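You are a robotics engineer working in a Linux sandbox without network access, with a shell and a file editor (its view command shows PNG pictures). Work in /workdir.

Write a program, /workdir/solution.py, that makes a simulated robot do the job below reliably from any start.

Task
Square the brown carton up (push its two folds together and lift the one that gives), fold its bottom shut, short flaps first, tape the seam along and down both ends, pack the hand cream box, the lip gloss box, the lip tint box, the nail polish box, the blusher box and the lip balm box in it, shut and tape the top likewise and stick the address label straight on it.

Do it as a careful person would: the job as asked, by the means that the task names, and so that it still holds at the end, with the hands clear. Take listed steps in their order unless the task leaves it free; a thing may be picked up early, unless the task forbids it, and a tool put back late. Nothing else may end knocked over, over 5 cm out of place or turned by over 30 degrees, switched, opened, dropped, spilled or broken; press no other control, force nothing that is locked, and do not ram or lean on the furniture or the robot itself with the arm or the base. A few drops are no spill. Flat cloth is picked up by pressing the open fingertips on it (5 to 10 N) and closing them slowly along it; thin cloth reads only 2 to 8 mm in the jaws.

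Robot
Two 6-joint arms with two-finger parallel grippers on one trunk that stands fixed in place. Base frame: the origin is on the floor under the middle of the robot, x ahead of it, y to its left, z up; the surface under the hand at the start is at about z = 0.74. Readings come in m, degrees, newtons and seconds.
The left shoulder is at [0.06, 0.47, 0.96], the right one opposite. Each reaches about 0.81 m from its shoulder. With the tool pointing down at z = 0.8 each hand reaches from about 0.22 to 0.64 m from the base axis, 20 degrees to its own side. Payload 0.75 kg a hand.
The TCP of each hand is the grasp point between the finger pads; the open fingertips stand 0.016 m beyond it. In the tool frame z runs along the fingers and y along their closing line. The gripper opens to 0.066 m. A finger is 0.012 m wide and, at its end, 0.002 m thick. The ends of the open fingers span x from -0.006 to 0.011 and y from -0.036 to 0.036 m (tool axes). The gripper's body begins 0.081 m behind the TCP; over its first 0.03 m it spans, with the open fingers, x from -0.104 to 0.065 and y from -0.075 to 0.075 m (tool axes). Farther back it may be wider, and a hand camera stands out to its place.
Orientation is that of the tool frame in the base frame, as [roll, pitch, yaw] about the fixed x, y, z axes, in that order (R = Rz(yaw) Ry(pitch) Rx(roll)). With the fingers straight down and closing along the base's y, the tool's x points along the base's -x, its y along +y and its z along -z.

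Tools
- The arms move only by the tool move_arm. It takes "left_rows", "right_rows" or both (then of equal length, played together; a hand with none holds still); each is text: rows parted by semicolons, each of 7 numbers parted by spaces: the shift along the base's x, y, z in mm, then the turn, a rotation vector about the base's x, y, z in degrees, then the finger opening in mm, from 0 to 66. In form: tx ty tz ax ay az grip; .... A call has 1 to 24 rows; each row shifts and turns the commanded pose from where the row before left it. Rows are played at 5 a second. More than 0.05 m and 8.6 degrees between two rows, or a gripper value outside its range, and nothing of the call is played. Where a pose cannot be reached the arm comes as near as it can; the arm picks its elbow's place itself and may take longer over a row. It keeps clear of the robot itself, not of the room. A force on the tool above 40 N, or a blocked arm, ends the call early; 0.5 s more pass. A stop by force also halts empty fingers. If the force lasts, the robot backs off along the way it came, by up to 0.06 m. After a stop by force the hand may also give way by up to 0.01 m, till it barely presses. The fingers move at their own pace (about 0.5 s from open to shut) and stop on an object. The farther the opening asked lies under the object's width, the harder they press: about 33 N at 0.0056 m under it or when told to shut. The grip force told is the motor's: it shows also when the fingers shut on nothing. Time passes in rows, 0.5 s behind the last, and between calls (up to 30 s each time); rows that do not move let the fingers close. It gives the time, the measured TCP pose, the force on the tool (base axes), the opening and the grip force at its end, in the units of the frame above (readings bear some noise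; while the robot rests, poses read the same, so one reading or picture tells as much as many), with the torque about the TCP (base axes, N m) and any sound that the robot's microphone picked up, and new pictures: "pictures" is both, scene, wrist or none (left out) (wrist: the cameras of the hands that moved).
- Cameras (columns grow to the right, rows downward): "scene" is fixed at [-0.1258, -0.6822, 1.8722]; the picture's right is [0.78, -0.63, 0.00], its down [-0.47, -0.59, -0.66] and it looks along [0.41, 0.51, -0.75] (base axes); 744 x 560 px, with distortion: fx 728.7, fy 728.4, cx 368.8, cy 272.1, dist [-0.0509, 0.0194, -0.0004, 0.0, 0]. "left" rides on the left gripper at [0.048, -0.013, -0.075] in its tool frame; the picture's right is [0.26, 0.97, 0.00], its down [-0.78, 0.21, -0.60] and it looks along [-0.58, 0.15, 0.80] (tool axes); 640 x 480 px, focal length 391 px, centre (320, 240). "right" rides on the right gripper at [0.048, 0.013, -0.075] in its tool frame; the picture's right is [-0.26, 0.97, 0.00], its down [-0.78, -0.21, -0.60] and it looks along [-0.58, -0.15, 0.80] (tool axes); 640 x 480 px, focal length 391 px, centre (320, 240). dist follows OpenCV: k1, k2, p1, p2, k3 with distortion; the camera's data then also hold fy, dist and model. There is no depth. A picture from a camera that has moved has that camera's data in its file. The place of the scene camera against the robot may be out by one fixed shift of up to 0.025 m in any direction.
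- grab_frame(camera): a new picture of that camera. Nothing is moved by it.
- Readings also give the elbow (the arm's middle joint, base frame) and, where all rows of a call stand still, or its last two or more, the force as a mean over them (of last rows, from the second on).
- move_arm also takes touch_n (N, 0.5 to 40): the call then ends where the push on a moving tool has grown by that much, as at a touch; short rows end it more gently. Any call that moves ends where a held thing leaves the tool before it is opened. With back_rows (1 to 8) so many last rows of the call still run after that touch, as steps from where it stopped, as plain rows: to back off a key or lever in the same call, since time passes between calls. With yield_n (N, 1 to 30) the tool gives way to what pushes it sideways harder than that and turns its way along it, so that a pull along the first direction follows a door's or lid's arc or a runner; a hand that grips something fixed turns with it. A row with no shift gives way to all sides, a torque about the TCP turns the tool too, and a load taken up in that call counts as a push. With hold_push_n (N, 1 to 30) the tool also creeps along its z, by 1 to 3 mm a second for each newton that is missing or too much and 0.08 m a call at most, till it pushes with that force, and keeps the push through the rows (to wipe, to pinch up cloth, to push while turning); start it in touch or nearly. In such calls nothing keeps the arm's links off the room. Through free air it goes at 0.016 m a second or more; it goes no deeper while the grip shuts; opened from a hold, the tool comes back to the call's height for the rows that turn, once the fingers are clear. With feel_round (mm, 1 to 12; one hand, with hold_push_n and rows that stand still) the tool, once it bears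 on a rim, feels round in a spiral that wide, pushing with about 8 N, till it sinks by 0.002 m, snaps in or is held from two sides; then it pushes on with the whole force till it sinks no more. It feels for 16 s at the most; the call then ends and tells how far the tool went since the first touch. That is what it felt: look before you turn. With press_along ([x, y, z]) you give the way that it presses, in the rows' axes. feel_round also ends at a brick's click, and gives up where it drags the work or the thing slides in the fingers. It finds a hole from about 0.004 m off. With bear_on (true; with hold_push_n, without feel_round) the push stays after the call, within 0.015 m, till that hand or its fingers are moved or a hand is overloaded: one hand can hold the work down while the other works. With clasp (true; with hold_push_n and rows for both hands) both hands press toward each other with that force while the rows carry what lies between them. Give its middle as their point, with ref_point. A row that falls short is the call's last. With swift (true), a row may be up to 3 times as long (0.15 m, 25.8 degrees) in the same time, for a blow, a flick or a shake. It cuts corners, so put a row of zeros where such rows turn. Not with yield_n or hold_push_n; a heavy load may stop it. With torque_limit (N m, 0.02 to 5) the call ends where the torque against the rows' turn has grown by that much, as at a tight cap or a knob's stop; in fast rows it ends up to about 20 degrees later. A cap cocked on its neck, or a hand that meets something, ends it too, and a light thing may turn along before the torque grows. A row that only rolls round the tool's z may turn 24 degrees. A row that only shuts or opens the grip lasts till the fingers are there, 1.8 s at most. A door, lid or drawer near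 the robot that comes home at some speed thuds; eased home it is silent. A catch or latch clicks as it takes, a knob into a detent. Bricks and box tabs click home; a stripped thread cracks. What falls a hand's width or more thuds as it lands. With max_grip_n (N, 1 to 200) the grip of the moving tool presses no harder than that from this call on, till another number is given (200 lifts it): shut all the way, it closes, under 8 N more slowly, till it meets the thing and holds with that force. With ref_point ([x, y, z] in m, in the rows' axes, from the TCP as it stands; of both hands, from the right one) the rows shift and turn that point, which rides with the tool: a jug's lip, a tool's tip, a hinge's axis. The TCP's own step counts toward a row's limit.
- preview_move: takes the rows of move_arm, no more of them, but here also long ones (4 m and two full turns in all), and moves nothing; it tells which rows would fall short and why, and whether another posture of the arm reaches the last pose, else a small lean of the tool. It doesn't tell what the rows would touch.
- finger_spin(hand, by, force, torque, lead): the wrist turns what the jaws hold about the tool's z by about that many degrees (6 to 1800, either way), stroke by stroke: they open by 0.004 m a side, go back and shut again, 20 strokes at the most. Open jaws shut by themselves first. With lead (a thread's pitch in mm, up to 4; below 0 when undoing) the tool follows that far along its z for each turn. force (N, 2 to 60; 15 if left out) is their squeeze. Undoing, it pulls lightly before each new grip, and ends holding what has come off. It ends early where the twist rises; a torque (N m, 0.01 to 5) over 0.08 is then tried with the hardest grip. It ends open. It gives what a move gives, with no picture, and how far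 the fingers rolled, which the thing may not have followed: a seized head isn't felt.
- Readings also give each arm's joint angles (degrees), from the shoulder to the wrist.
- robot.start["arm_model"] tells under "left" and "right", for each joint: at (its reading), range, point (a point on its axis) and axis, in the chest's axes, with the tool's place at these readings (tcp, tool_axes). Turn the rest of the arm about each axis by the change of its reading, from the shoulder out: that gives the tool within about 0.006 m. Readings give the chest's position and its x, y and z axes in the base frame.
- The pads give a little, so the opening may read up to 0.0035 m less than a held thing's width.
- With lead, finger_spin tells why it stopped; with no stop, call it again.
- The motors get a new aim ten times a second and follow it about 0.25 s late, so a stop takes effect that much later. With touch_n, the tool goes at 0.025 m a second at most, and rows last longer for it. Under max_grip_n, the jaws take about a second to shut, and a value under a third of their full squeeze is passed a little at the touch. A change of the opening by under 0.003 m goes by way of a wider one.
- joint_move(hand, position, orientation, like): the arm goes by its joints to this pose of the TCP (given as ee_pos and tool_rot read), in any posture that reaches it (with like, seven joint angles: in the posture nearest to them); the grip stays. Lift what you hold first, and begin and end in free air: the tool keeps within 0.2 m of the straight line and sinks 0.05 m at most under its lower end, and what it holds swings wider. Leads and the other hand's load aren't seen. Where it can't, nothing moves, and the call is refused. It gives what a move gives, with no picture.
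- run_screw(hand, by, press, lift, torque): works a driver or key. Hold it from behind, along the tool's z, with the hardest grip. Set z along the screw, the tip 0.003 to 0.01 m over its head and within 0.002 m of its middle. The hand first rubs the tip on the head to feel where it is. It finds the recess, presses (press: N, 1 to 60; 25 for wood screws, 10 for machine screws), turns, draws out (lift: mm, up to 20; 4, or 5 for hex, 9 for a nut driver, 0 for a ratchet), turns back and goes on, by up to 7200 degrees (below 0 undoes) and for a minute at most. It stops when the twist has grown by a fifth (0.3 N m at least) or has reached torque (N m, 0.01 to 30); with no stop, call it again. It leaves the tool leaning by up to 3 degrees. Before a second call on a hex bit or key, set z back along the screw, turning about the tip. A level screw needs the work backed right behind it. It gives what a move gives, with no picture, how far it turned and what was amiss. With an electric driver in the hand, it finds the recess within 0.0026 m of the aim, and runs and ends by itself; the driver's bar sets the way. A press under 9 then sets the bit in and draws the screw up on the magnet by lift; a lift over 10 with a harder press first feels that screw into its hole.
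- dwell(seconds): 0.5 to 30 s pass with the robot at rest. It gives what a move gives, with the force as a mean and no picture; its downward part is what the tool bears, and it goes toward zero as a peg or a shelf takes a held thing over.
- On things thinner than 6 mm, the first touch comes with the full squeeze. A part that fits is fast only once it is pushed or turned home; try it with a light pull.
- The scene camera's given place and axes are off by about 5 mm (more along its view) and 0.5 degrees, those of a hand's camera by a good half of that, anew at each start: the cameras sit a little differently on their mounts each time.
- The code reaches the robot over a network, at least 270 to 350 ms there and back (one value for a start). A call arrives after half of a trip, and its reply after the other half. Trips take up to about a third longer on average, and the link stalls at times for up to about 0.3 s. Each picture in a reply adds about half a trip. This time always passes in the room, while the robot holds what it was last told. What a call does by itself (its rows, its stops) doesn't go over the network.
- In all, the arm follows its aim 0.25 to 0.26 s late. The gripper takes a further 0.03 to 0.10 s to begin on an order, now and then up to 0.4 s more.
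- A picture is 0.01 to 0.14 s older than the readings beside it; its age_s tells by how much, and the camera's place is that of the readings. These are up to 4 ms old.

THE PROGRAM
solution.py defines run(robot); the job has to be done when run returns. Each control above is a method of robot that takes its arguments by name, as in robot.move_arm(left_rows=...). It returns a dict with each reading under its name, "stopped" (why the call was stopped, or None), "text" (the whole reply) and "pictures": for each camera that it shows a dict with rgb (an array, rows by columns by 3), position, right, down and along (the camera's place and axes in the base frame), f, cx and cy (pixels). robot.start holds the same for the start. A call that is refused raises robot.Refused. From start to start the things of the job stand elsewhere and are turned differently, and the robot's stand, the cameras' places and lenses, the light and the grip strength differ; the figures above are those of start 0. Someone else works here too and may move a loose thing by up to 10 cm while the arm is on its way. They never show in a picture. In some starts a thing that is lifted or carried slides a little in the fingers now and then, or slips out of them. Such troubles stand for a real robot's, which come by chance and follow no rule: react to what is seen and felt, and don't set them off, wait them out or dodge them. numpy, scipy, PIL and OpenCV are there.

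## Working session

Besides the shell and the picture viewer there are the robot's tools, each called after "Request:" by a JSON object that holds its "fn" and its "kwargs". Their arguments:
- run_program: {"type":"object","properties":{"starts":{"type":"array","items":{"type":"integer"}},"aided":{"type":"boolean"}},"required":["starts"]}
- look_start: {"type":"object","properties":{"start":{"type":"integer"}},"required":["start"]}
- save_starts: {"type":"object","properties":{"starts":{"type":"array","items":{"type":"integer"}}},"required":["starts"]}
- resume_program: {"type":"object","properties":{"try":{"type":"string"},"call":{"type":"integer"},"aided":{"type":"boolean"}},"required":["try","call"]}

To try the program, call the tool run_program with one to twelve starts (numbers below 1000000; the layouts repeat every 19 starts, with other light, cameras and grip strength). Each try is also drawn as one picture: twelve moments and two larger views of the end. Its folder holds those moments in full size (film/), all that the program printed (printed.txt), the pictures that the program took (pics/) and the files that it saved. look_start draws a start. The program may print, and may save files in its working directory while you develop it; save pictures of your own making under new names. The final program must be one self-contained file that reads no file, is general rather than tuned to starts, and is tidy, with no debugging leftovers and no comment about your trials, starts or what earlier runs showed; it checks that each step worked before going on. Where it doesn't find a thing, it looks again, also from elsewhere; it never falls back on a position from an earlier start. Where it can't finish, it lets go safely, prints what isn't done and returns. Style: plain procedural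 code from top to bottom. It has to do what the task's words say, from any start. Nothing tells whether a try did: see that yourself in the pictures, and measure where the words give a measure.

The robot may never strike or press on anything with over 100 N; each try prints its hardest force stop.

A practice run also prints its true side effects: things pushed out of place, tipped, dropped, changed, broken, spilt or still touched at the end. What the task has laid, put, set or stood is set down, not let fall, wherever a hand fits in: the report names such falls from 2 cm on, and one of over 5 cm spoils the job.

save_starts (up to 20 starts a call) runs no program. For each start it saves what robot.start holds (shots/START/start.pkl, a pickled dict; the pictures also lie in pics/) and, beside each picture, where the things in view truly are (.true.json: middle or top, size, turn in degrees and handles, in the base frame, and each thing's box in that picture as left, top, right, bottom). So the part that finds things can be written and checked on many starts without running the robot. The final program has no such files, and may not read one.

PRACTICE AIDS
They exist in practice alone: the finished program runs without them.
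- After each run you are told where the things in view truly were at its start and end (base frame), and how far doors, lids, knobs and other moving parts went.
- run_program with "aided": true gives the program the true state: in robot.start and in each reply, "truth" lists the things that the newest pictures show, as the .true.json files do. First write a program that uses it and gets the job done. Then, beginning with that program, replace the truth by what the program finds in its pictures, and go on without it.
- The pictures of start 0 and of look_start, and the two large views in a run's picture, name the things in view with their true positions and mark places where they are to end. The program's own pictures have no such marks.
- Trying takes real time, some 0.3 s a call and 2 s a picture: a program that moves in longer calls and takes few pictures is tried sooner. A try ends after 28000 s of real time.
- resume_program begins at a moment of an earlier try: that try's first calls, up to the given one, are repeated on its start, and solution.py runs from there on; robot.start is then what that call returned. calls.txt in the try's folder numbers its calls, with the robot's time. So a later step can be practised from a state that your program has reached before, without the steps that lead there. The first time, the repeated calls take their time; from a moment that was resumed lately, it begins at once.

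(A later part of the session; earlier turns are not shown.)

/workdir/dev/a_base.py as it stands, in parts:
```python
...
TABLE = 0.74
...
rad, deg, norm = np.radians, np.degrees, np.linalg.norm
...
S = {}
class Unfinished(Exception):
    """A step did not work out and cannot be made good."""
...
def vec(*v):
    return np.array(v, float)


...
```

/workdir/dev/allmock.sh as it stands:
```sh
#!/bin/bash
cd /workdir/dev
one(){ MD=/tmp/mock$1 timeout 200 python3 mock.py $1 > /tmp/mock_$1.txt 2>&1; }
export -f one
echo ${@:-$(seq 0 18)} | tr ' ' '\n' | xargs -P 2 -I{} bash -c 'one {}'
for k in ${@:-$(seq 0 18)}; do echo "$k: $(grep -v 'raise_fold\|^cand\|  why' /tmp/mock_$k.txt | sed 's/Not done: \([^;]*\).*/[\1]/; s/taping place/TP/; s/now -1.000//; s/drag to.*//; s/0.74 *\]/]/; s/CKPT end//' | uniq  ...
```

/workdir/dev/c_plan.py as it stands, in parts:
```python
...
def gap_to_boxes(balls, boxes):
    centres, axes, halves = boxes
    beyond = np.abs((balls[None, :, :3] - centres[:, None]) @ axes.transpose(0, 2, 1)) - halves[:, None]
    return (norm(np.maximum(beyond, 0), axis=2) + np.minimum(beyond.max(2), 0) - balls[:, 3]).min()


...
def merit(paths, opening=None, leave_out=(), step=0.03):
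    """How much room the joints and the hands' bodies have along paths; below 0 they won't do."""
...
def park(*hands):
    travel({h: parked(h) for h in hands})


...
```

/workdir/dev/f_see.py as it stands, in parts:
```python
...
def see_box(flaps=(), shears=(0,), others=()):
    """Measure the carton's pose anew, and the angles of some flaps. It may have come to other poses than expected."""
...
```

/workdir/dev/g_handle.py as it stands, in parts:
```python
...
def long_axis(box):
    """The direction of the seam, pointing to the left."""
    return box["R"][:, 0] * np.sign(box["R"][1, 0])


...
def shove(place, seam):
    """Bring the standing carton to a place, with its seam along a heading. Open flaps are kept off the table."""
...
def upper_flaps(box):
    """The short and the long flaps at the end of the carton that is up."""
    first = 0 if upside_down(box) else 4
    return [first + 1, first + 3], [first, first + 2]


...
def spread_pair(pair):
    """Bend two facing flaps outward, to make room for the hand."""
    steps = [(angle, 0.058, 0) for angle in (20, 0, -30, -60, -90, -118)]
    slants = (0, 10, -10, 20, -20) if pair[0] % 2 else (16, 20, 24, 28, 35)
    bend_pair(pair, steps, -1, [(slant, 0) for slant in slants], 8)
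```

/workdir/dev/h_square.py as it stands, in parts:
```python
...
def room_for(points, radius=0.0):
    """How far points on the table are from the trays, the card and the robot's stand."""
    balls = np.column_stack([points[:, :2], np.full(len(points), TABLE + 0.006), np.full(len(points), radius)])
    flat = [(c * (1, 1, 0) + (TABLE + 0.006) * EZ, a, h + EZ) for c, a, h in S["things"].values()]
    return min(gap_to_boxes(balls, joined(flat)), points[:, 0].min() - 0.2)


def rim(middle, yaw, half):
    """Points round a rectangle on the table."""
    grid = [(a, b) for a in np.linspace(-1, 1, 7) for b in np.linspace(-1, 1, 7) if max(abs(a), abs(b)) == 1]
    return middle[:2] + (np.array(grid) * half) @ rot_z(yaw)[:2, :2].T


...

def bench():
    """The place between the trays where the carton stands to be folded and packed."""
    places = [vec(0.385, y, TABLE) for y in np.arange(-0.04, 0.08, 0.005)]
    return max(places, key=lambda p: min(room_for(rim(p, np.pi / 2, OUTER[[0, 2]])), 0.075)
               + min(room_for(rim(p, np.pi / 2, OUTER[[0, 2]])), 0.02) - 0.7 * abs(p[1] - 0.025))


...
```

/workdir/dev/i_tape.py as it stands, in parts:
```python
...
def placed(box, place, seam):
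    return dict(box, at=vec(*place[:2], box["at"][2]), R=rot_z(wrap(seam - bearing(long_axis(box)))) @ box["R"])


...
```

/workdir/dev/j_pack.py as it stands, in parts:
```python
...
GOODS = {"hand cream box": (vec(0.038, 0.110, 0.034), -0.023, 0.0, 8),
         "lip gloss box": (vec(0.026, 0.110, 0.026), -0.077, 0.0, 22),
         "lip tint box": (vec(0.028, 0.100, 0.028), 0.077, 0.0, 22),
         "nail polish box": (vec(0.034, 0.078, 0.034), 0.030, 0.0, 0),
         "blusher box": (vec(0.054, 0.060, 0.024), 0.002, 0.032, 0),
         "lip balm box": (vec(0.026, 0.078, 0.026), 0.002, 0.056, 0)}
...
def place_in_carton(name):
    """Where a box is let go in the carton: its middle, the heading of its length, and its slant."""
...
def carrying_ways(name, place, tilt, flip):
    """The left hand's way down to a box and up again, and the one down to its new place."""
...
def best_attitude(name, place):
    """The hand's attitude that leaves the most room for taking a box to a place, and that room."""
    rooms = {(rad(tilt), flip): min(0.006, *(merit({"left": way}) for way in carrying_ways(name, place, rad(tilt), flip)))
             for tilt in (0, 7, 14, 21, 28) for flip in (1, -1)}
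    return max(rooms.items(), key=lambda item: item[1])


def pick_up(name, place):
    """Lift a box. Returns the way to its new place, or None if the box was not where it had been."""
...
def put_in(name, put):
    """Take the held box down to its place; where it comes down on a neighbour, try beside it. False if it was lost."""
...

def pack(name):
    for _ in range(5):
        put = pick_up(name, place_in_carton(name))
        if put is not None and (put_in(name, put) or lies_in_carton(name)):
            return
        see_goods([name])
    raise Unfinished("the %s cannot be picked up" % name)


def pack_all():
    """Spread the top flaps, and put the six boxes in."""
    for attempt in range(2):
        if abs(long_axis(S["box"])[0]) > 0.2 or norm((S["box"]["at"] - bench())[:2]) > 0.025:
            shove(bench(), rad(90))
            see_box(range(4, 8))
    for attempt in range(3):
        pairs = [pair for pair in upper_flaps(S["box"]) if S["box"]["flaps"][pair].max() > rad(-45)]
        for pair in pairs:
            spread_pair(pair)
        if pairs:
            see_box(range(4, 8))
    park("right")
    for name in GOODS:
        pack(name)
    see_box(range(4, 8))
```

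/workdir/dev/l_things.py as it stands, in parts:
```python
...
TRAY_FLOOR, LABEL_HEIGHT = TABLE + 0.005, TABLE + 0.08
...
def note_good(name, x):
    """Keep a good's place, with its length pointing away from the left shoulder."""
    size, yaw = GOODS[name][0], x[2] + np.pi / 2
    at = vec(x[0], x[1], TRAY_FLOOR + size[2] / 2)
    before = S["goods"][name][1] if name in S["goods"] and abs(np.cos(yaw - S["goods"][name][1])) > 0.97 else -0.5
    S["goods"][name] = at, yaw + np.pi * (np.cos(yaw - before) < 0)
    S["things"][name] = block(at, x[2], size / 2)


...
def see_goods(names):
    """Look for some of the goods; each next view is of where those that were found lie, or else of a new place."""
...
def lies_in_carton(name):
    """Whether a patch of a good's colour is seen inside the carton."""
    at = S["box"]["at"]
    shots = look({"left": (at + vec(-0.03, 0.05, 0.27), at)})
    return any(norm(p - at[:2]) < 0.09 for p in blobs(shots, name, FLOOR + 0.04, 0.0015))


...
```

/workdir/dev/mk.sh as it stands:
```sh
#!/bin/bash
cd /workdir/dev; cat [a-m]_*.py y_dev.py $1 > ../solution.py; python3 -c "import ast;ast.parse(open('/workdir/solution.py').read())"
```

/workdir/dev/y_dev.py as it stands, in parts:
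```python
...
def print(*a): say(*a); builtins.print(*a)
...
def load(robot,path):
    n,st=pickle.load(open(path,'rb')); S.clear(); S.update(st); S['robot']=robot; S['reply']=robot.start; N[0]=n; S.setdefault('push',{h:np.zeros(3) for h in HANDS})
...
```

```bash
cd /workdir/dev; python3 - <<'E'
import json
T=json.load(open('all_things.json'))
print(json.dumps(T['8'])[:1500])
E
```

```text
{"brown carton": {"name": "brown carton", "centre": [0.43, -0.02, 0.742], "size": [0.2, 0.096, 0.004], "yaw": -89.0, "tilt": 0, "foot_top_z": [0.74, 0.743], "box": [150, 12, 168, 130]}, "hand cream box": {"name": "hand cream box", "centre": [0.508, 0.23, 0.762], "size": [0.038, 0.11, 0.034], "yaw": -90.0, "tilt": 0, "foot_top_z": [0.745, 0.779], "box": [291, 125, 346, 241]}, "brown carton inside": {"name": "brown carton inside", "top": [0.388, -0.02, 0.813], "size": [0.188, 0.128], "yaw": -89.0}, "lip gloss box": {"name": "lip gloss box", "centre": [0.508, 0.305, 0.758], "size": [0.026, 0.11, 0.026], "yaw": -90.0, "tilt": 0, "foot_top_z": [0.745, 0.771], "box": [362, 136, 417, 243]}, "lip tint box": {"name": "lip tint box", "centre": [0.368, 0.155, 0.759], "size": [0.028, 0.1, 0.028], "yaw": -90.0, "tilt": 0, "foot_top_z": [0.745, 0.773], "box": [226, 0, 267, 89]}, "nail polish box": {"name": "nail polish box", "centre": [0.508, 0.155, 0.762], "size": [0.034, 0.078, 0.034], "yaw": -90.0, "tilt": 0, "foot_top_z": [0.745, 0.779], "box": [220, 131, 262, 221]}, "blusher box": {"name": "blusher box", "centre": [0.368, 0.23, 0.757], "size": [0.054, 0.06, 0.024], "yaw": -90.0, "tilt": 0, "foot_top_z": [0.745, 0.769], "box": [303, 0, 384, 79]}, "lip balm box": {"name": "lip balm box", "centre": [0.368, 0.305, 0.758], "size": [0.026, 0.078, 0.026], "yaw": -90.0, "tilt": 0, "foot_top_z": [0.745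, 0.771], "box": [399, 0, 466, 101]}, "address label": {"name": "address label", "centre": [0
```

```bash
cd /workdir/dev; python3 - <<'E'
import json
T=json.load(open('all_things.json'))
for k in sorted(T,key=int):
    o=[]
    for n,t in T[k].items():
        if any(w in n for w in ('box','carton','gun','label','tape')) and 'tray' not in n: continue
        p=t.get('centre') or t.get('top')
        o.append('%s %s %s'%(n[:14],[round(v*1000) for v in p[:2]],[round(v*1000) for v in t.get('size',[])]))
    print(k,'; '.join(o))
E
```

```text
0 
1 white goods tr [566, 330] [230, 300, 13]
2 
3 
4 white goods tr [543, 350] [230, 300, 13]
5 
6 white goods tr [463, 429] [230, 300, 13]
7 white goods tr [442, 328] [230, 300, 13]
8 white goods tr [438, 230] [230, 300, 13]
9 white goods tr [386, 313] [230, 300, 13]
10 white goods tr [438, 230] [230, 300, 13]
11 
12 
13 
14 
15 
16 
17 white goods tr [478, 344] [230, 300, 13]
18 
```

```bash
cd /workdir/dev; python3 - <<'E'
s=open('j_pack.py').read()
a=s.index('def pack(name)')
s=s[:a]+'''def pack(name):
    for _ in range(5):
        put = pick_up(name, place_in_carton(name))
        if put is not None and (put_in(name, put) or lies_in_carton(name)):
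            return
        see_goods([name])
    raise Unfinished("the %s cannot be picked up" % name)


def covered(name, place):
    """Whether the spread flaps of a carton at a place would keep the hand from a box."""
    box = S["box"]
    S["box"] = dict(placed(box, place, rad(90)), flaps=rad([90] * 4 + [-72] * 4))
    room = max(merit({"left": carrying_ways(name, place_in_carton(name), rad(tilt), flip)[0]})
               for tilt in (0, 14) for flip in (1, -1))
    S["box"] = box
    return room < -0.006


def lay_aside(name):
    """Move a box to a free place on the table, between the tray and the robot."""
    size = GOODS[name][0]
    places = [(vec(x, y, TABLE + size[2] / 2 + 0.002), -np.pi / 2, np.eye(3)) for y in (0.3, 0.36, 0.24) for x in (0.26, 0.24, 0.28)]
    places = [p for p in places if room_for(rim(p[0], 0, size[:2] / 2)) > 0.015]
    for _ in range(3 if places else 0):
        place = max(places, key=lambda p: best_attitude(name, p)[1])
        put = pick_up(name, place)
        if put is not None and put_in(name, put):
            return note_good(name, vec(*place[0][:2], 0))
        see_goods([name])


def pack_all():
    """Spread the top flaps, and put the six boxes in. One that the flaps would cover is laid aside first."""
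    place = bench(-0.015)
    for name in GOODS:
        if covered(name, place):
            park("right")
            lay_aside(name)
    for _ in range(2):
        off = S["box"]["at"] - place
        if abs(long_axis(S["box"])[0]) > 0.2 or norm(off[:2]) > 0.025 or S["box"]["at"][1] < -0.023:
            shove(place, rad(90))
            see_box(range(4, 8))
    for _ in range(3):
        pairs = [pair for pair in upper_flaps(S["box"]) if S["box"]["flaps"][pair].max() > rad(-45)]
        for pair in pairs:
            spread_pair(pair)
        if pairs:
            see_box(range(4, 8))
    park("right")
    for name in GOODS:
        pack(name)
    see_box(range(4, 8))
'''
s=s.replace('''        off = S["box"]["at"] - place
        if abs(long_axis(S["box"])[0]) > 0.2 or norm(off[:2]) > 0.025 or S["box"]["at"][1] < -0.023:''','''        at = S["box"]["at"]
        if abs(long_axis(S["box"])[0]) > 0.2 or norm((at - place)[:2]) > 0.025 or at[1] < -0.023:''')
open('j_pack.py','w').write(s)
s=open('h_square.py').read()
s=s.replace('def bench():','def bench(rightmost=-0.04):').replace('np.arange(-0.04, 0.08, 0.005)','np.arange(rightmost, 0.08, 0.005)')
open('h_square.py','w').write(s)
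s=open('l_things.py').read()
s=s.replace('''    at = vec(x[0], x[1], TRAY_FLOOR + size[2] / 2)
    before''','''    beside = "goods tray" in S["things"] and gap_to_boxes(vec(x[0], x[1], TRAY_FLOOR, 0)[None], S["things"]["goods tray"]) > 0
    at = vec(x[0], x[1], (TABLE if beside else TRAY_FLOOR) + size[2] / 2)
    before''')
open('l_things.py','w').write(s)
E
cat mock.py mock_stubs.txt; ./mk.sh x40.py; GAMMA=33 ./allmock.sh 2 8 9 10 4 11 12 15 18
```

```text
"""kinematic mock: python3 mock.py <start> [ckpt.pkl]  runs ../solution.py in /tmp/mock"""
import sys,os,pickle,json,numpy as np,runpy,shutil
from scipy.spatial.transform import Rotation as Rot
D=os.environ.get('MD','/tmp/mock'); os.makedirs(D,exist_ok=True); os.chdir(D)
if os.path.exists('out.txt'): os.remove('out.txt')
G={}; exec(compile(open('/workdir/solution.py').read(),'/workdir/solution.py','exec'),G)
import glob
RES=G.get('RESUME') if len(sys.argv)<2 else None
if RES:
    d=glob.glob('/workdir/runs/%s'%RES[0])[0]; sys.argv.append(str(int(d.split('start')[-1])%19))
st=pickle.load(open(f'/workdir/shots/{sys.argv[1]}/start.pkl','rb'))
class Refused(Exception): pass
class Mock:
    Refused=Refused
    def __init__(s):
        s.start=st; s.cmd={h:G['read_pose'](h,st) for h in G['HANDS']}; s.q={h:G['read_joints'](h,st) for h in G['HANDS']}; s.t=0; s.w={h:0.066 for h in s.q}
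        s.truth=json.load(open(f'/workdir/shots/{sys.argv[1]}/pics/000_scene.true.json'))['things']; s.trace=[]
    def rep(s,pics=()):
        r={'stopped':None,'text':'','time_s':round(s.t,1),'truth':s.truth,'pictures':{c:st['pictures'][c] for c in pics}}
        for h in s.q:
            q=s.q[h]+G['sag'](h,s.q[h])-G['FRICTION']*G['S']['drag'][h]-G['give'](h,G['S']['q'][h],G['S']['push'][h]); p,R=G['fk'](h,q)
            r[h+'_ee_pos']=list(p); r[h+'_tool_rot']=list(Rot.from_matrix(R).as_euler('xyz',degrees=True)); r[h+'_joint angles']=list(np.insert(np.degrees(q*G['JOINT_SIGN'][h]),2,0))
            r[h+'_width']=s.w[h]; r[h+'_ft_force']=[0,0,0]; r[h+'_torque']=[0,0,0]; r[h+'_grip_force']=0
        return r
    def move_arm(s,pictures=None,**a):
        hs=[h for h in s.q if h+'_rows' in a]; rows={h:[np.array(x.split(),float) for x in a[h+'_rows'].split(';')] for h in hs}
        assert len({len(v) for v in rows.values()})==1 and len(rows[hs[0]])<=24
        for k in range(len(rows[hs[0]])):
            for h in hs:
                v=rows[h][k]; assert 0<=v[6]<=66.001
                p,R=s.cmd[h]; s.cmd[h]=(p+v[:3]/1000,Rot.from_rotvec(v[3:6],degrees=True).as_matrix()@R); s.w[h]=v[6]/1000
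                q=G['ik'](h,*s.cmd[h],slack=0.15)
                if q is None: G['say']('MOCK unreachable',h,s.cmd[h][0])
                else: s.q[h]=q
            s.t+=0.2; s.trace.append((G['N'][0]+1,dict(s.q),dict(s.w)))
        s.t+=0.9
        return s.rep({None:(),'scene':('scene',),'wrist':hs,'both':hs+['scene']}[pictures])
    def joint_move(s,hand,position,orientation,like):
        s.cmd[hand]=(np.array(position),Rot.from_euler('xyz',orientation,degrees=True).as_matrix()); s.q[hand]=G['solve'](hand,*s.cmd[hand]); s.t+=2.5
        return s.rep()
    def grab_frame(s,camera): return {'text':'','stopped':None,'pictures':{camera:st['pictures'][camera]},'truth':s.truth}
    def dwell(s,seconds): s.t+=seconds; return s.rep()
m=Mock(); G['MOCK']=True
if RES:
    if isinstance(RES[1],str): ck=pickle.load(open(d+'/ck_%s.pkl'%RES[1],'rb'))[1]
    else:
        e=[e for e in pickle.load(open(d+'/log.pkl','rb')) if e['n']==RES[1]][0]; ck=pickle.loads(e['S']); m.truth=e['r'].get('truth') or m.truth
    m.w=dict(ck['grip']); m.cmd=dict(ck['command']); m.q={h:G['solve'](h,*m.cmd[h]) for h in m.q}; m.t=1
    G['S'].update(ck); m.start=m.rep()
else:
    t=[t for t in m.truth if t['name']=='brown carton']
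    if t: pl=np.array([*t[0]['centre'][:2],np.radians(t[0]['yaw'])])
    else:
        t=[t for t in m.truth if t['name']=='brown carton inside'][0]; a=np.radians(t['yaw']); c=t.get('centre') or t['top']; pl=np.array([c[0]-0.042*np.sin(a),c[1]+0.042*np.cos(a),a])
    G['calibrate']=lambda shots,place:({h:(np.zeros(6),np.zeros(6)) for h in G['HANDS']},pl,[99]*9)
    G['search_flat']=lambda *a:(pl,100)
exec(open('/workdir/dev/mock_stubs.txt').read(),G); G['LAYOUT']=json.load(open('/workdir/dev/all_things.json'))[sys.argv[1]]
G['run'](m); pickle.dump(m.trace,open('trace.pkl','wb'))
print(''.join(l for l in open('out.txt') if not l.startswith(('   T',' #','CKPT','    cpu','=== ','SEEN','PUT','off')) or l.startswith('CKPT end')))

cv2.imwrite=lambda *a:0
def _lab(): a=LAYOUT['address label']; return vec(*a['centre']),rad(a['yaw'])
def find_gun(shots,near=None): l,a=_lab(); return 0.7,(l*(1,1,0)+rot_z(a)@vec(-0.14,0.036,0.774),rot_z(a+np.pi/2))
def find_label(*a): l,a=_lab(); return 0.7,(l,a+np.pi/2)
def find_hold(shots): return 0.5,gun_hold(rad(float(os.environ.get('GAMMA',38))))
def find_block(shots,half,z,places,reach,yaws=None,colour=None):
    if colour: t=LAYOUT[colour]; return 0.6,vec(*t['centre'][:2],rad(t['yaw']))
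    if half is TOOL_TRAY: l,a=_lab(); return 0.6,vec(*(l+rot_z(a)@vec(-0.07,0.0445,0))[:2],a)
    if half is GOODS_TRAY: return 0.6,vec(*np.mean([LAYOUT[n]['centre'][:2] for n in GOODS],0),rad(LAYOUT['hand cream box']['yaw']))
    return 0.6,vec(*places[0][:2],np.mean(yaws))
def blobs(*a): return []
def fit_box(shots,box,reach,turns,shears,flaps): return 0.6,(dict(box,R=rot_z(rad(np.random.default_rng(N[0]).normal()*1.5))@box['R']))
def see_flat(): both_views(flat_middle(S['flat']))
def holds(*a): return True
def taped_share(*a): return 1
def label_in_hand(*a): return True
_width=width
def width(h): return 0.022
2: TP [ 0.385 -0.006 ] 150 room 0.019 LOGFAIL bench Traceback (most recent call last): File "/workdir/solution.py", line 2626, in g try: after(r,*a,**k) ~~~~~^^^^^^^^^^ TypeError: <lambda>() takes 1 positional argument but 2 were given TP [ 0.385 -0.006 ] 150 room 0.026 call 396 t 1006.0 
8:  TP [ 0.385 -0.018 ] 150 room 0.018 LOGFAIL bench Traceback (most recent call last): File "/workdir/solution.py", line 2626, in g try: after(r,*a,**k) ~~~~~^^^^^^^^^^ TypeError: <lambda>() takes 1 positional argument but 2 were given TP [ 0.385 -0.018 ] 150 room 0.018 call 423 t 1091.0 
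9:  TP [ 0.385 -0.006 ] 150 room 0.019 LOGFAIL bench Traceback (most recent call last): File "/workdir/solution.py", line 2626, in g try: after(r,*a,**k) ~~~~~^^^^^^^^^^ TypeError: <lambda>() takes 1 positional argument but 2 were given TP [ 0.385 -0.006 ] 150 room 0.026 call 404 t 1051.0 
10:  TP [ 0.385 -0.018 ] 150 room 0.018 LOGFAIL bench Traceback (most recent call last): File "/workdir/solution.py", line 2626, in g try: after(r,*a,**k) ~~~~~^^^^^^^^^^ TypeError: <lambda>() takes 1 positional argument but 2 were given TP [ 0.385 -0.018 ] 150 room 0.018 call 425 t 1103.1 
4:  TP [ 0.385 -0.006 ] 150 room 0.019 LOGFAIL bench Traceback (most recent call last): File "/workdir/solution.py", line 2626, in g try: after(r,*a,**k) ~~~~~^^^^^^^^^^ TypeError: <lambda>() takes 1 positional argument but 2 were given TP [ 0.385 -0.006 ] 150 room 0.026 call 414 t 1067.8 
11:  TP [ 0.385 -0.006 ] 150 room 0.019 LOGFAIL bench Traceback (most recent call last): File "/workdir/solution.py", line 2626, in g try: after(r,*a,**k) ~~~~~^^^^^^^^^^ TypeError: <lambda>() takes 1 positional argument but 2 were given TP [ 0.385 -0.006 ] 150 room 0.026 call 402 t 1033.6 
12:  TP [ 0.385 -0.006 ] 150 room 0.019 LOGFAIL bench Traceback (most recent call last): File "/workdir/solution.py", line 2626, in g try: after(r,*a,**k) ~~~~~^^^^^^^^^^ TypeError: <lambda>() takes 1 positional argument but 2 were given TP [ 0.385 -0.006 ] 150 room 0.026 call 405 t 1054.3 
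15:  TP [ 0.385 -0.006 ] 150 room 0.019 LOGFAIL bench Traceback (most recent call last): File "/workdir/solution.py", line 2626, in g try: after(r,*a,**k) ~~~~~^^^^^^^^^^ TypeError: <lambda>() takes 1 positional argument but 2 were given TP [ 0.385 -0.006 ] 150 room 0.026 call 416 t 1072.0 
18:  TP [ 0.385 -0.006 ] 150 room 0.019 LOGFAIL bench Traceback (most recent call last): File "/workdir/solution.py", line 2626, in g try: after(r,*a,**k) ~~~~~^^^^^^^^^^ TypeError: <lambda>() takes 1 positional argument but 2 were given TP [ 0.385 -0.006 ] 150 room 0.026 call 403 t 1032.7 
```

```bash
cd /workdir/dev; cat y_dev.py; cat o.sh p.sh
```

```text
# ================= dev harness
import sys, builtins, pickle, json, os, time, glob, traceback
np.set_printoptions(precision=4, suppress=True, linewidth=220)
LOG=[]; N=[0]
_call=call
def call(name, **a):
    r=_call(name, **a); N[0]+=1
    for t in r.get('truth') or []: S.setdefault('seen',{})[t['name']]=t
    LOG.append(dict(n=N[0],name=name,args=a,r={k:v for k,v in r.items() if k!='pictures'},pics={c:{k:v for k,v in p.items() if k!='rgb'} for c,p in (r.get('pictures') or {}).items()},
        q=dict(S['q']),command=dict(S['command']),drag=dict(S['drag']),offset=dict(S['offset']),mount=dict(S['mount']),S=pickle.dumps({k:v for k,v in S.items() if k not in('robot','reply')})))
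    for c,p in (r.get('pictures') or {}).items(): cv2.imwrite('p%03d_%s.png'%(N[0],c),np.ascontiguousarray(p['rgb'][...,::-1]))
    odd=[l for l in r['text'].split('\n') if not l.startswith(('left_','right_','time_s','chest','taken','stops so far','left joints','right joints','pictures')) and l.strip()]
    if odd: say('[%d]'%N[0],' | '.join(odd)[:260])
    return r
OUT=[]
def say(*a):
    with open('out.txt','a') as f: f.write(' '.join(str(v) for v in a)+'\n')
def print(*a): say(*a); builtins.print(*a)
def ckpt(name):
    st={k:v for k,v in S.items() if k not in('robot','reply')}
    pickle.dump((N[0],st),open('ck_%s.pkl'%name,'wb')); say('CKPT',name,'call',N[0],'t',S['reply']['time_s'])
def load(robot,path):
    n,st=pickle.load(open(path,'rb')); S.clear(); S.update(st); S['robot']=robot; S['reply']=robot.start; N[0]=n; S.setdefault('push',{h:np.zeros(3) for h in HANDS})
def T(name):
    for t in S['reply'].get('truth') or []:
        if t['name']==name: return t
SEEN={}
def tr(tag=''):
    o=[]
    for t in S['reply'].get('truth') or []:
        n=t['name']
        if n=='brown carton': o.insert(0,'carton %s yaw %s tilt %s'%(t['centre'],t['yaw'],t['tilt']))
        elif 'now' in t: o.append(''.join(w[0] if w not in('back','bottom') else w[:2] for w in n.split()[2:])+'=%.0f'%t['now'])
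    say('   T',tag,'#%d'%N[0],' '.join(o[:1]+sorted(o[1:])))
def sh(h,tag=''):
    p,R=where(h); a=aim(h)
    say(tag,'#%d'%N[0],h[0],'t',S['reply']['time_s'],'p',p.round(3),'err',((p-a[0])*1000).round(1),deg(turn_of(R@a[1].T)).round(1),'F',S['reply'][h+'_ft_force'],S['reply'][h+'_torque'],'w',width(h))
def wall():
    for n in('right','left'):
        w=T('brown carton %s wall'%n)
        if w: return w['now']
    w=T('brown carton back wall'); return 180-w['now'] if w else None
def pics(*cs):
    for c in cs: call('grab_frame',camera=c)
def watchdog():
    import threading
    def watch():
        n,t=N[0],time.process_time()
        while True:
            time.sleep(2)
            if N[0]!=n: n,t=N[0],time.process_time()
            if time.process_time()-t>150 or N[0]>2500: say('WATCHDOG'); pickle.dump(LOG,open('log.pkl','wb')); os._exit(3)
    threading.Thread(target=watch,daemon=True).start()
FIRST,LAST,RESUME=0,99,None
_run=run
def staged(k,words,step):
    def f():
        t=time.process_time(); say('=== STEP',k,words)
        step()
        if k==0: set_off()
        ckpt('s%d'%k); say('    cpu %.0f'%(time.process_time()-t))
    return words,f
def run(robot):
    global STEPS,begin
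    watchdog()
    try:
        if robot.start['time_s']!=0:
            d=glob.glob('/workdir/runs/%s'%RESUME[0])[0]
            if isinstance(RESUME[1],str): load(robot,d+'/ck_%s.pkl'%RESUME[1])
            else:
                e=[e for e in pickle.load(open(d+'/log.pkl','rb')) if e['n']==RESUME[1]][0]
                S.clear(); S.update(pickle.loads(e['S'])); S['robot']=robot; S['reply']={**e['r'],**robot.start}; N[0]=e['n']
                if e['r']['stopped']: take_stop(HANDS)
            begin=lambda r:None
        STEPS=[staged(k,*s) for k,s in enumerate(STEPS)][FIRST:LAST]
        _run(robot)
    except Exception: say(traceback.format_exc()); builtins.print('CRASH',traceback.format_exc()[-300:])
    finally:
        try: ckpt('end')
        finally: pickle.dump(LOG,open('log.pkl','wb'))
def tg(*names):
    for n in names:
        t=T(n); say('   ',n,t and {k:v for k,v in t.items() if k not in('name','box','size')})
def extra():
    known=('hand cream','lip ','nail','blusher','address','brown carton','label feeder','white','red tape gun')
    for t in S['reply'].get('truth') or []:
        if not t['name'].startswith(known): say('   X',{k:v for k,v in t.items() if k!='box'})
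def gs(tag=''):
    t=T('red tape gun'); h='right'; p,R=where(h); a=aim(h); c=T('brown carton')
    say(tag,'#%d'%N[0],'err',((p-a[0])*1000).round(1),deg(turn_of(R@a[1].T)).round(1),'F',S['reply'][h+'_ft_force'],'w',width(h),'gun',t and (t['centre'],t['yaw'],t['tilt']),'cart',c and (c['centre'],c['yaw'],c['tilt'])); extra()
NAMES=['front','right','back','left']
def truth_box(tag=''):
    off=S.get('off',vec(0.005,0.003,0))
    """carton state from the truth of the newest pictures"""
    old=S.get('tbox') or dict(shear=np.pi/2,flaps=np.zeros(8))
    fl=old['flaps'].copy(); w=wall(); shear=rad(w) if w else old['shear']
    items=[(0,T('brown carton'))]+[(k,T('brown carton %s wall'%NAMES[k])) for k in (1,2,3)]
    for e,end in enumerate(('bottom','top')):
        for k in range(4):
            t=T('brown carton %s %s flap'%(NAMES[k],end)); items.append((4+4*e+k,t))
            if t: fl[4*e+k]=rad(t['now'])
    b=dict(at=np.zeros(3),R=np.eye(3),shear=shear,flaps=fl); C,A,H=box_boards(b)
    P=[];Q=[]
    for k,t in items:
        if t:
            P.append(C[k]); Q.append(t['centre'])
            if k>=4: P.append(C[k]-A[k,1]*FLAP/2); Q.append(t['pivot'])
    if len(P)<3: say('   #%d'%N[0],tag); return old
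    P=np.array(P);Q=np.array(Q); R=Rotation.align_vectors(Q-Q.mean(0),P-P.mean(0))[0].as_matrix()
    b['R']=R; b['at']=Q.mean(0)-R@P.mean(0)+off; S['tbox']=b
    say('   #%d'%N[0],tag,'box',ints(b['at']*1000),'X%.0f/%.0f'%(deg(bearing(R[:,0])),deg(np.arcsin(R[2,0]))),'Yz%.0f'%deg(np.arcsin(np.clip(R[2,1],-1,1))),'sh%.0f'%deg(shear),ints(deg(fl)))
    return b
def level(b):
    """snap the pose to rest on the table"""
    R=b['R']; k=np.abs(R[2]).argmax(); v=R[:,k]*np.sign(R[2,k]); a=np.cross(v,EZ)
    return dict(b,R=turn(a)@R)

def truth_things():
    for t in json.load(open('/workdir/dev/things11.json')):
        S['things'][t['name']]=block(vec(*t['centre'])+(0.005,0.003,0),rad(t['yaw']),np.array(t['size'])/2)
def why(paths,leave_out=('carton',),opening=None):
    boxes=surroundings(leave_out)
    for h,path in paths.items():
        for pose in path:
            q=solve(h,*pose)
            say('  why',h,pose[0].round(3),'z',pose[1][:,2].round(2),None if q is None else (deg(q).round().astype(int),'gap %.3f'%gap_to_boxes(balls_of(h,q,fingers=False),boxes)))
_best_of=best_of
def best_of(candidates,enough=0.02,**o):
    candidates=list(candidates)
    try:
        r=_best_of(candidates,enough,**o); m=merit(r,**o)
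        if m<0.006 or 'MOCK' not in globals(): say('   best',sys._getframe(1).f_code.co_name,[c is r for c in candidates].index(True),'%.3f'%m)
        return r
    except Unfinished:
        for c in candidates[:int(os.environ.get('WHY',2))]: say('cand'); why(c,o.get('leave_out',()))
        raise
_way_to=way_to
def way_to(hand,goal,beside,opening,*a):
    t=time.process_time(); w=_way_to(hand,goal,beside,opening,*a)
    if w is None or time.process_time()-t>1:
        g=lambda q:'%s box %.3f arm %.3f'%(deg(q).round().astype(int),gap_to_boxes(balls_of(hand,q,opening),surroundings()),gap_between(balls_of(hand,q,opening),beside))
        say('  way',hand,'NONE' if w is None else len(w),'%.1fs'%(time.process_time()-t),g(S['q'][hand]),'->',g(goal))
    return w
def truth_hold(apply=False):
    t=T('red tape gun')
    if not t or 'handles' not in t: say('   no gun truth'); return
    p,R=where('right'); off=S.get('off',vec(0.005,0.003,0)); c=vec(*t['centre'])+off; d=vec(*t['centre'])-t['handles'][0]
    Rg=Rotation.align_vectors([d/0.095,R[:,1]*np.sign(gun_hold(0)[1][1,1])],[vec(0.0935,0.0173,0)/0.095,EY],weights=[1,0.05])[0].as_matrix()
    hold=Rg.T@(p-c),Rg.T@R; z=hold[1][:,2]
    say('   hold gamma %.0f'%deg(np.arctan2(z[0],-z[2])),'tip',((hold[0]+hold[1]@vec(0.003,0,TIP-0.003))*1000).round(),'twist %.0f'%deg(hold[1][0,1]),'roller',(c+Rg@ROLLER).round(3),'tilt',t['tilt'])
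    if apply and 'MOCK' not in globals(): hold_gun(hold)
def sync_box():
    b=level(truth_box())
    if 'MOCK' not in globals(): S['box']=b
def gg(tag=''):
    h='right'; p,R=where(h); a=aim(h); top,seam,far=lid(S['box']); t=T('brown carton inside')
    e=(p-a[0])*1000
    say(tag,'#%d'%N[0],'err s/f/z',np.round([e@seam,e@far,e[2]],1),deg(turn_of(R@a[1].T)).round(1),'F',np.round([np.dot(S['reply'][h+'_ft_force'],v) for v in(seam,far,EZ)],1),'w',width(h)); extra()

def ints(v): return '['+' '.join('%.0f'%x for x in v)+']'
def st(): truth_box(tag=' '.join(h[0]+ints((where(h)[0]-aim(h)[0])*1000) for h in HANDS))
def gd(name):
    t=T(name); b=S['tbox']
    if t:
        d=vec(*t['centre'])+S.get('off',vec(0.005,0.003,0))-b['at']; s=long_axis(b)
        say('   ',name,ints(1000*vec(d@s,d@np.cross(s,EZ),t['foot_top_z'][0])),'yaw',t['yaw'],'tilt',t['tilt'],'w',width('left'))

def lt():
    t=T('address label'); top,seam,far=lid(S['box'])
    if t: d=vec(*t['centre'])+S.get('off',0)-top; say('   label #%d'%N[0],'s/f/h',ints(1000*vec(d@seam,d@far,d[2])),'yaw',t['yaw'],'seam %.0f'%deg(bearing(seam)),'tilt',t['tilt'],t['foot_top_z'],'w',width('right'))

def aided(): return bool(S['reply'].get('truth')) and 'MOCK' not in globals()
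def set_off():
    c=S.get('seen',{}).get('brown carton')
    S['off']=vec(*(S['flat'][:2]-c['centre'][:2]),0) if c and 'MOCK' not in globals() else np.zeros(3)
    say('off',ints(S['off']*1000),'flat',S['flat'][:2],'%.1f'%deg(S['flat'][2]),c and c['yaw'])
def watch(name,after):
    f=globals()[name]
    def g(*a,**k):
        r=f(*a,**k)
        try: after(r,*a,**k)
        except Exception: say('LOGFAIL',name,traceback.format_exc()[-200:])
        return r
    globals()[name]=g
def who(): return sys._getframe(3).f_code.co_name
def boxtxt(b): return 'box %s X%.0f Yz%.0f sh%.0f %s'%(ints(b['at']*1000),deg(bearing(b['R'][:,0])),deg(np.arcsin(np.clip(b['R'][2,1],-1,1))),deg(b['shear']),ints(deg(b['flaps'])))
def _move(r,paths,*a,**k):
    w=who()
    if w=='roll' or 'MOCK' in globals(): return
    tag=w+' '+' '.join(h[0]+ints(lag(h)*1000) for h in paths)
    if w in('pick_up','put_in'): say('   #%d'%N[0],tag,'w',width('left'))
    elif w in('take_label','stick_label'): say('   #%d'%N[0],tag); lt()
    elif w in('take_gun','put_gun_back'): t=T('red tape gun'); say('   #%d'%N[0],tag,'w',width('right'),t and (t['centre'],t['yaw'],t['tilt']))
    else: truth_box(tag)
watch('move',_move)
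def _roll(r,along,up,lean,*a,**k):
    if 'MOCK' in globals(): return
    say('   #%d roll'%N[0],ints([along*1000,up*1000,lean]),'miss',ints(np.array(r)*1000),'far %.0f'%(1000*lag('right')@lid(S['box'])[2]),'w',width('right'),S['reply']['heard'])
    if aided() and k.get('rest')==1: truth_hold(); truth_box()
watch('roll',_roll)
watch('calibrate',lambda r,*a: say('fits',ints(r[2]),*[ints(deg(r[0][h][0])*10) for h in r[0]]))
watch('fit_box',lambda r,shots,box,reach,*a: say('   fit %.2f reach %.2f'%(r[0],reach),boxtxt(r[1])))
watch('see_box',lambda r,*a,**k: (say('SEEN #%d'%N[0],who(),boxtxt(S['box'])),aided() and truth_box('   true')))
watch('see_flat',lambda r: say('FLAT #%d'%N[0],S['flat'][:2],'%.1f'%deg(S['flat'][2]),T('brown carton') and (T('brown carton')['centre']+S['off'],T('brown carton')['yaw'])))
def _err(name,p): t=T(name); return t and (ints(1000*(p[:2]-t['centre'][:2]-S.get('off',np.zeros(3))[:2])),t['yaw'])
watch('find_gun',lambda r,*a: say('   #%d gun %.2f'%(N[0],r[0]),r[1] and (ints(r[1][0]*1000),'%.1f'%deg(bearing(r[1][1][:,0])),_err('red tape gun',r[1][0]))))
watch('find_label',lambda r,*a: say('   #%d label %.2f'%(N[0],r[0]),ints(r[1][0]*1000),'%.1f'%(deg(r[1][1])-90),_err('address label',r[1][0])))
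def _hold(r,*a):
    z=r[1][1][:,2]; say('   #%d HOLD %.2f gamma %.0f'%(N[0],r[0],deg(np.arctan2(z[0],-z[2]))),ints((r[1][0]+r[1][1]@vec(0.003,0,TIP-0.003))*1000))
    if aided(): truth_hold()
watch('find_hold',_hold)
def _block(r,shots,half,z,places,reach,yaws=None,colour=None):
    say('   #%d'%N[0],who(),colour or '','%.2f'%r[0],r[1] is not None and (ints(r[1][:2]*1000),'%.0f'%deg(r[1][2]),colour and _err(colour,r[1])))
watch('find_block',_block)
watch('taped_share',lambda r,*a: say('   taped %.2f'%r))
for _n in('label_in_hand','label_on_feeder','lies_in_carton','raise_fold'): watch(_n,lambda r,*a,_n=_n: say('  ',_n,r))
watch('taping_place',lambda r: say('taping place',r[0],'%.0f'%deg(r[1]),'room %.3f now %.3f'%(taping_room(placed(dict(S['box'],shear=np.pi/2),*r)),taping_room(S['box']))))
watch('bench',lambda r: None)
watch('put_in',lambda r,name,put: (say('PUT',name,r),aided() and [gd(n) for n in list(GOODS)[:list(GOODS).index(name)+1]]))
watch('drag_flat',lambda r,m,yaw: say('drag to',m,'%.0f'%deg(yaw),'room %.3f'%flat_room(m,yaw)))
#!/bin/bash
# o.sh run start [from-pattern] [lines]
cut -c1-190 /workdir/runs/$1_start$2/out.txt | sed 's/\[-*[01] -*[01] -*[01] -*[01] -*[01] -*[01] -*[01] -*[01]\]//; s/^   #/#/' | grep -v "^  File\|^    [a-z~^]\|^  why\|^cand\|^$" | sed -n "/${3:-.}/,\$p" | head -${4:-400}
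#!/bin/bash
./o.sh $1 $2 "${3:-.}" | awk '/short \[/{printf "%s\n",$0;next} /^#/{if(p)print ""; printf "%s ",$0; p=1;next}{if(p)print ""; p=0; print}' | grep -v '^$' | sed 's/ Yz-*0 / /; s/  */ /g' | cut -c1-170
```

```bash
cd /workdir/dev; sed -i "/^watch('bench'/d" y_dev.py; ./mk.sh x40.py; GAMMA=50 ./allmock.sh
```

```text
0:  TP [ 0.385 -0.006 ] 150 room 0.019 TP [ 0.385 -0.006 ] 150 room 0.026 call 408 t 1055.4 
1:  TP [ 0.385 -0.006 ] 150 room 0.019 TP [ 0.385 -0.006 ] 150 room 0.026 call 409 t 1054.3 
2: TP [ 0.385 -0.006 ] 150 room 0.019 TP [ 0.385 -0.006 ] 150 room 0.026 call 396 t 1005.4 
3:  TP [ 0.385 -0.006 ] 150 room 0.019 TP [ 0.385 -0.006 ] 150 room 0.026 call 390 t 998.2 
4:  TP [ 0.385 -0.006 ] 150 room 0.019 TP [ 0.385 -0.006 ] 150 room 0.026 call 414 t 1067.4 
5:  TP [ 0.385 -0.006 ] 150 room 0.019 TP [ 0.385 -0.006 ] 150 room 0.026 call 405 t 1034.1 
6:  TP [0.37 0.006 ] 150 room 0.005 TP [0.385 0.018 ] 150 room 0.017 call 389 t 1003.7 
7:  TP [ 0.385 -0.006 ] 150 room 0.019 TP [ 0.385 -0.006 ] 150 room 0.026 call 405 t 1032.9 
8:  TP [ 0.385 -0.018 ] 150 room 0.018 call 423 t 1090.6 
9:  TP [ 0.385 -0.006 ] 150 room 0.019 TP [ 0.385 -0.006 ] 150 room 0.026 call 404 t 1050.4 
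10:  TP [ 0.385 -0.018 ] 150 room 0.018 call 425 t 1102.5 
11:  TP [ 0.385 -0.006 ] 150 room 0.019 TP [ 0.385 -0.006 ] 150 room 0.026 call 402 t 1033.0 
12:  TP [ 0.385 -0.006 ] 150 room 0.019 TP [ 0.385 -0.006 ] 150 room 0.026 call 405 t 1053.7 
13:  TP [0.37 0.006 ] 150 room 0.005 TP [0.385 0.018 ] 150 room 0.017 call 397 t 1019.1 
14:  TP [ 0.385 -0.006 ] 150 room 0.019 TP [ 0.385 -0.006 ] 150 room 0.026 call 392 t 1001.8 
15:  TP [ 0.385 -0.006 ] 150 room 0.019 TP [ 0.385 -0.006 ] 150 room 0.026 call 416 t 1071.4 
16:  TP [0.37 0.006 ] 150 room 0.005 TP [0.385 0.018 ] 150 room 0.017 call 389 t 999.1 
17:  TP [ 0.385 -0.006 ] 150 room 0.019 TP [ 0.385 -0.006 ] 150 room 0.026 call 392 t 1001.4 
18:  TP [ 0.385 -0.006 ] 150 room 0.019 TP [ 0.385 -0.006 ] 150 room 0.026 call 403 t 1032.5 
```

```bash
cd /workdir/dev; ls /workdir/runs | tail -3; cat [a-m]_*.py y_dev.py x40.py | cmp - ../solution.py && echo same
```

```text
053_start6
054_start6
055_start6
same
```

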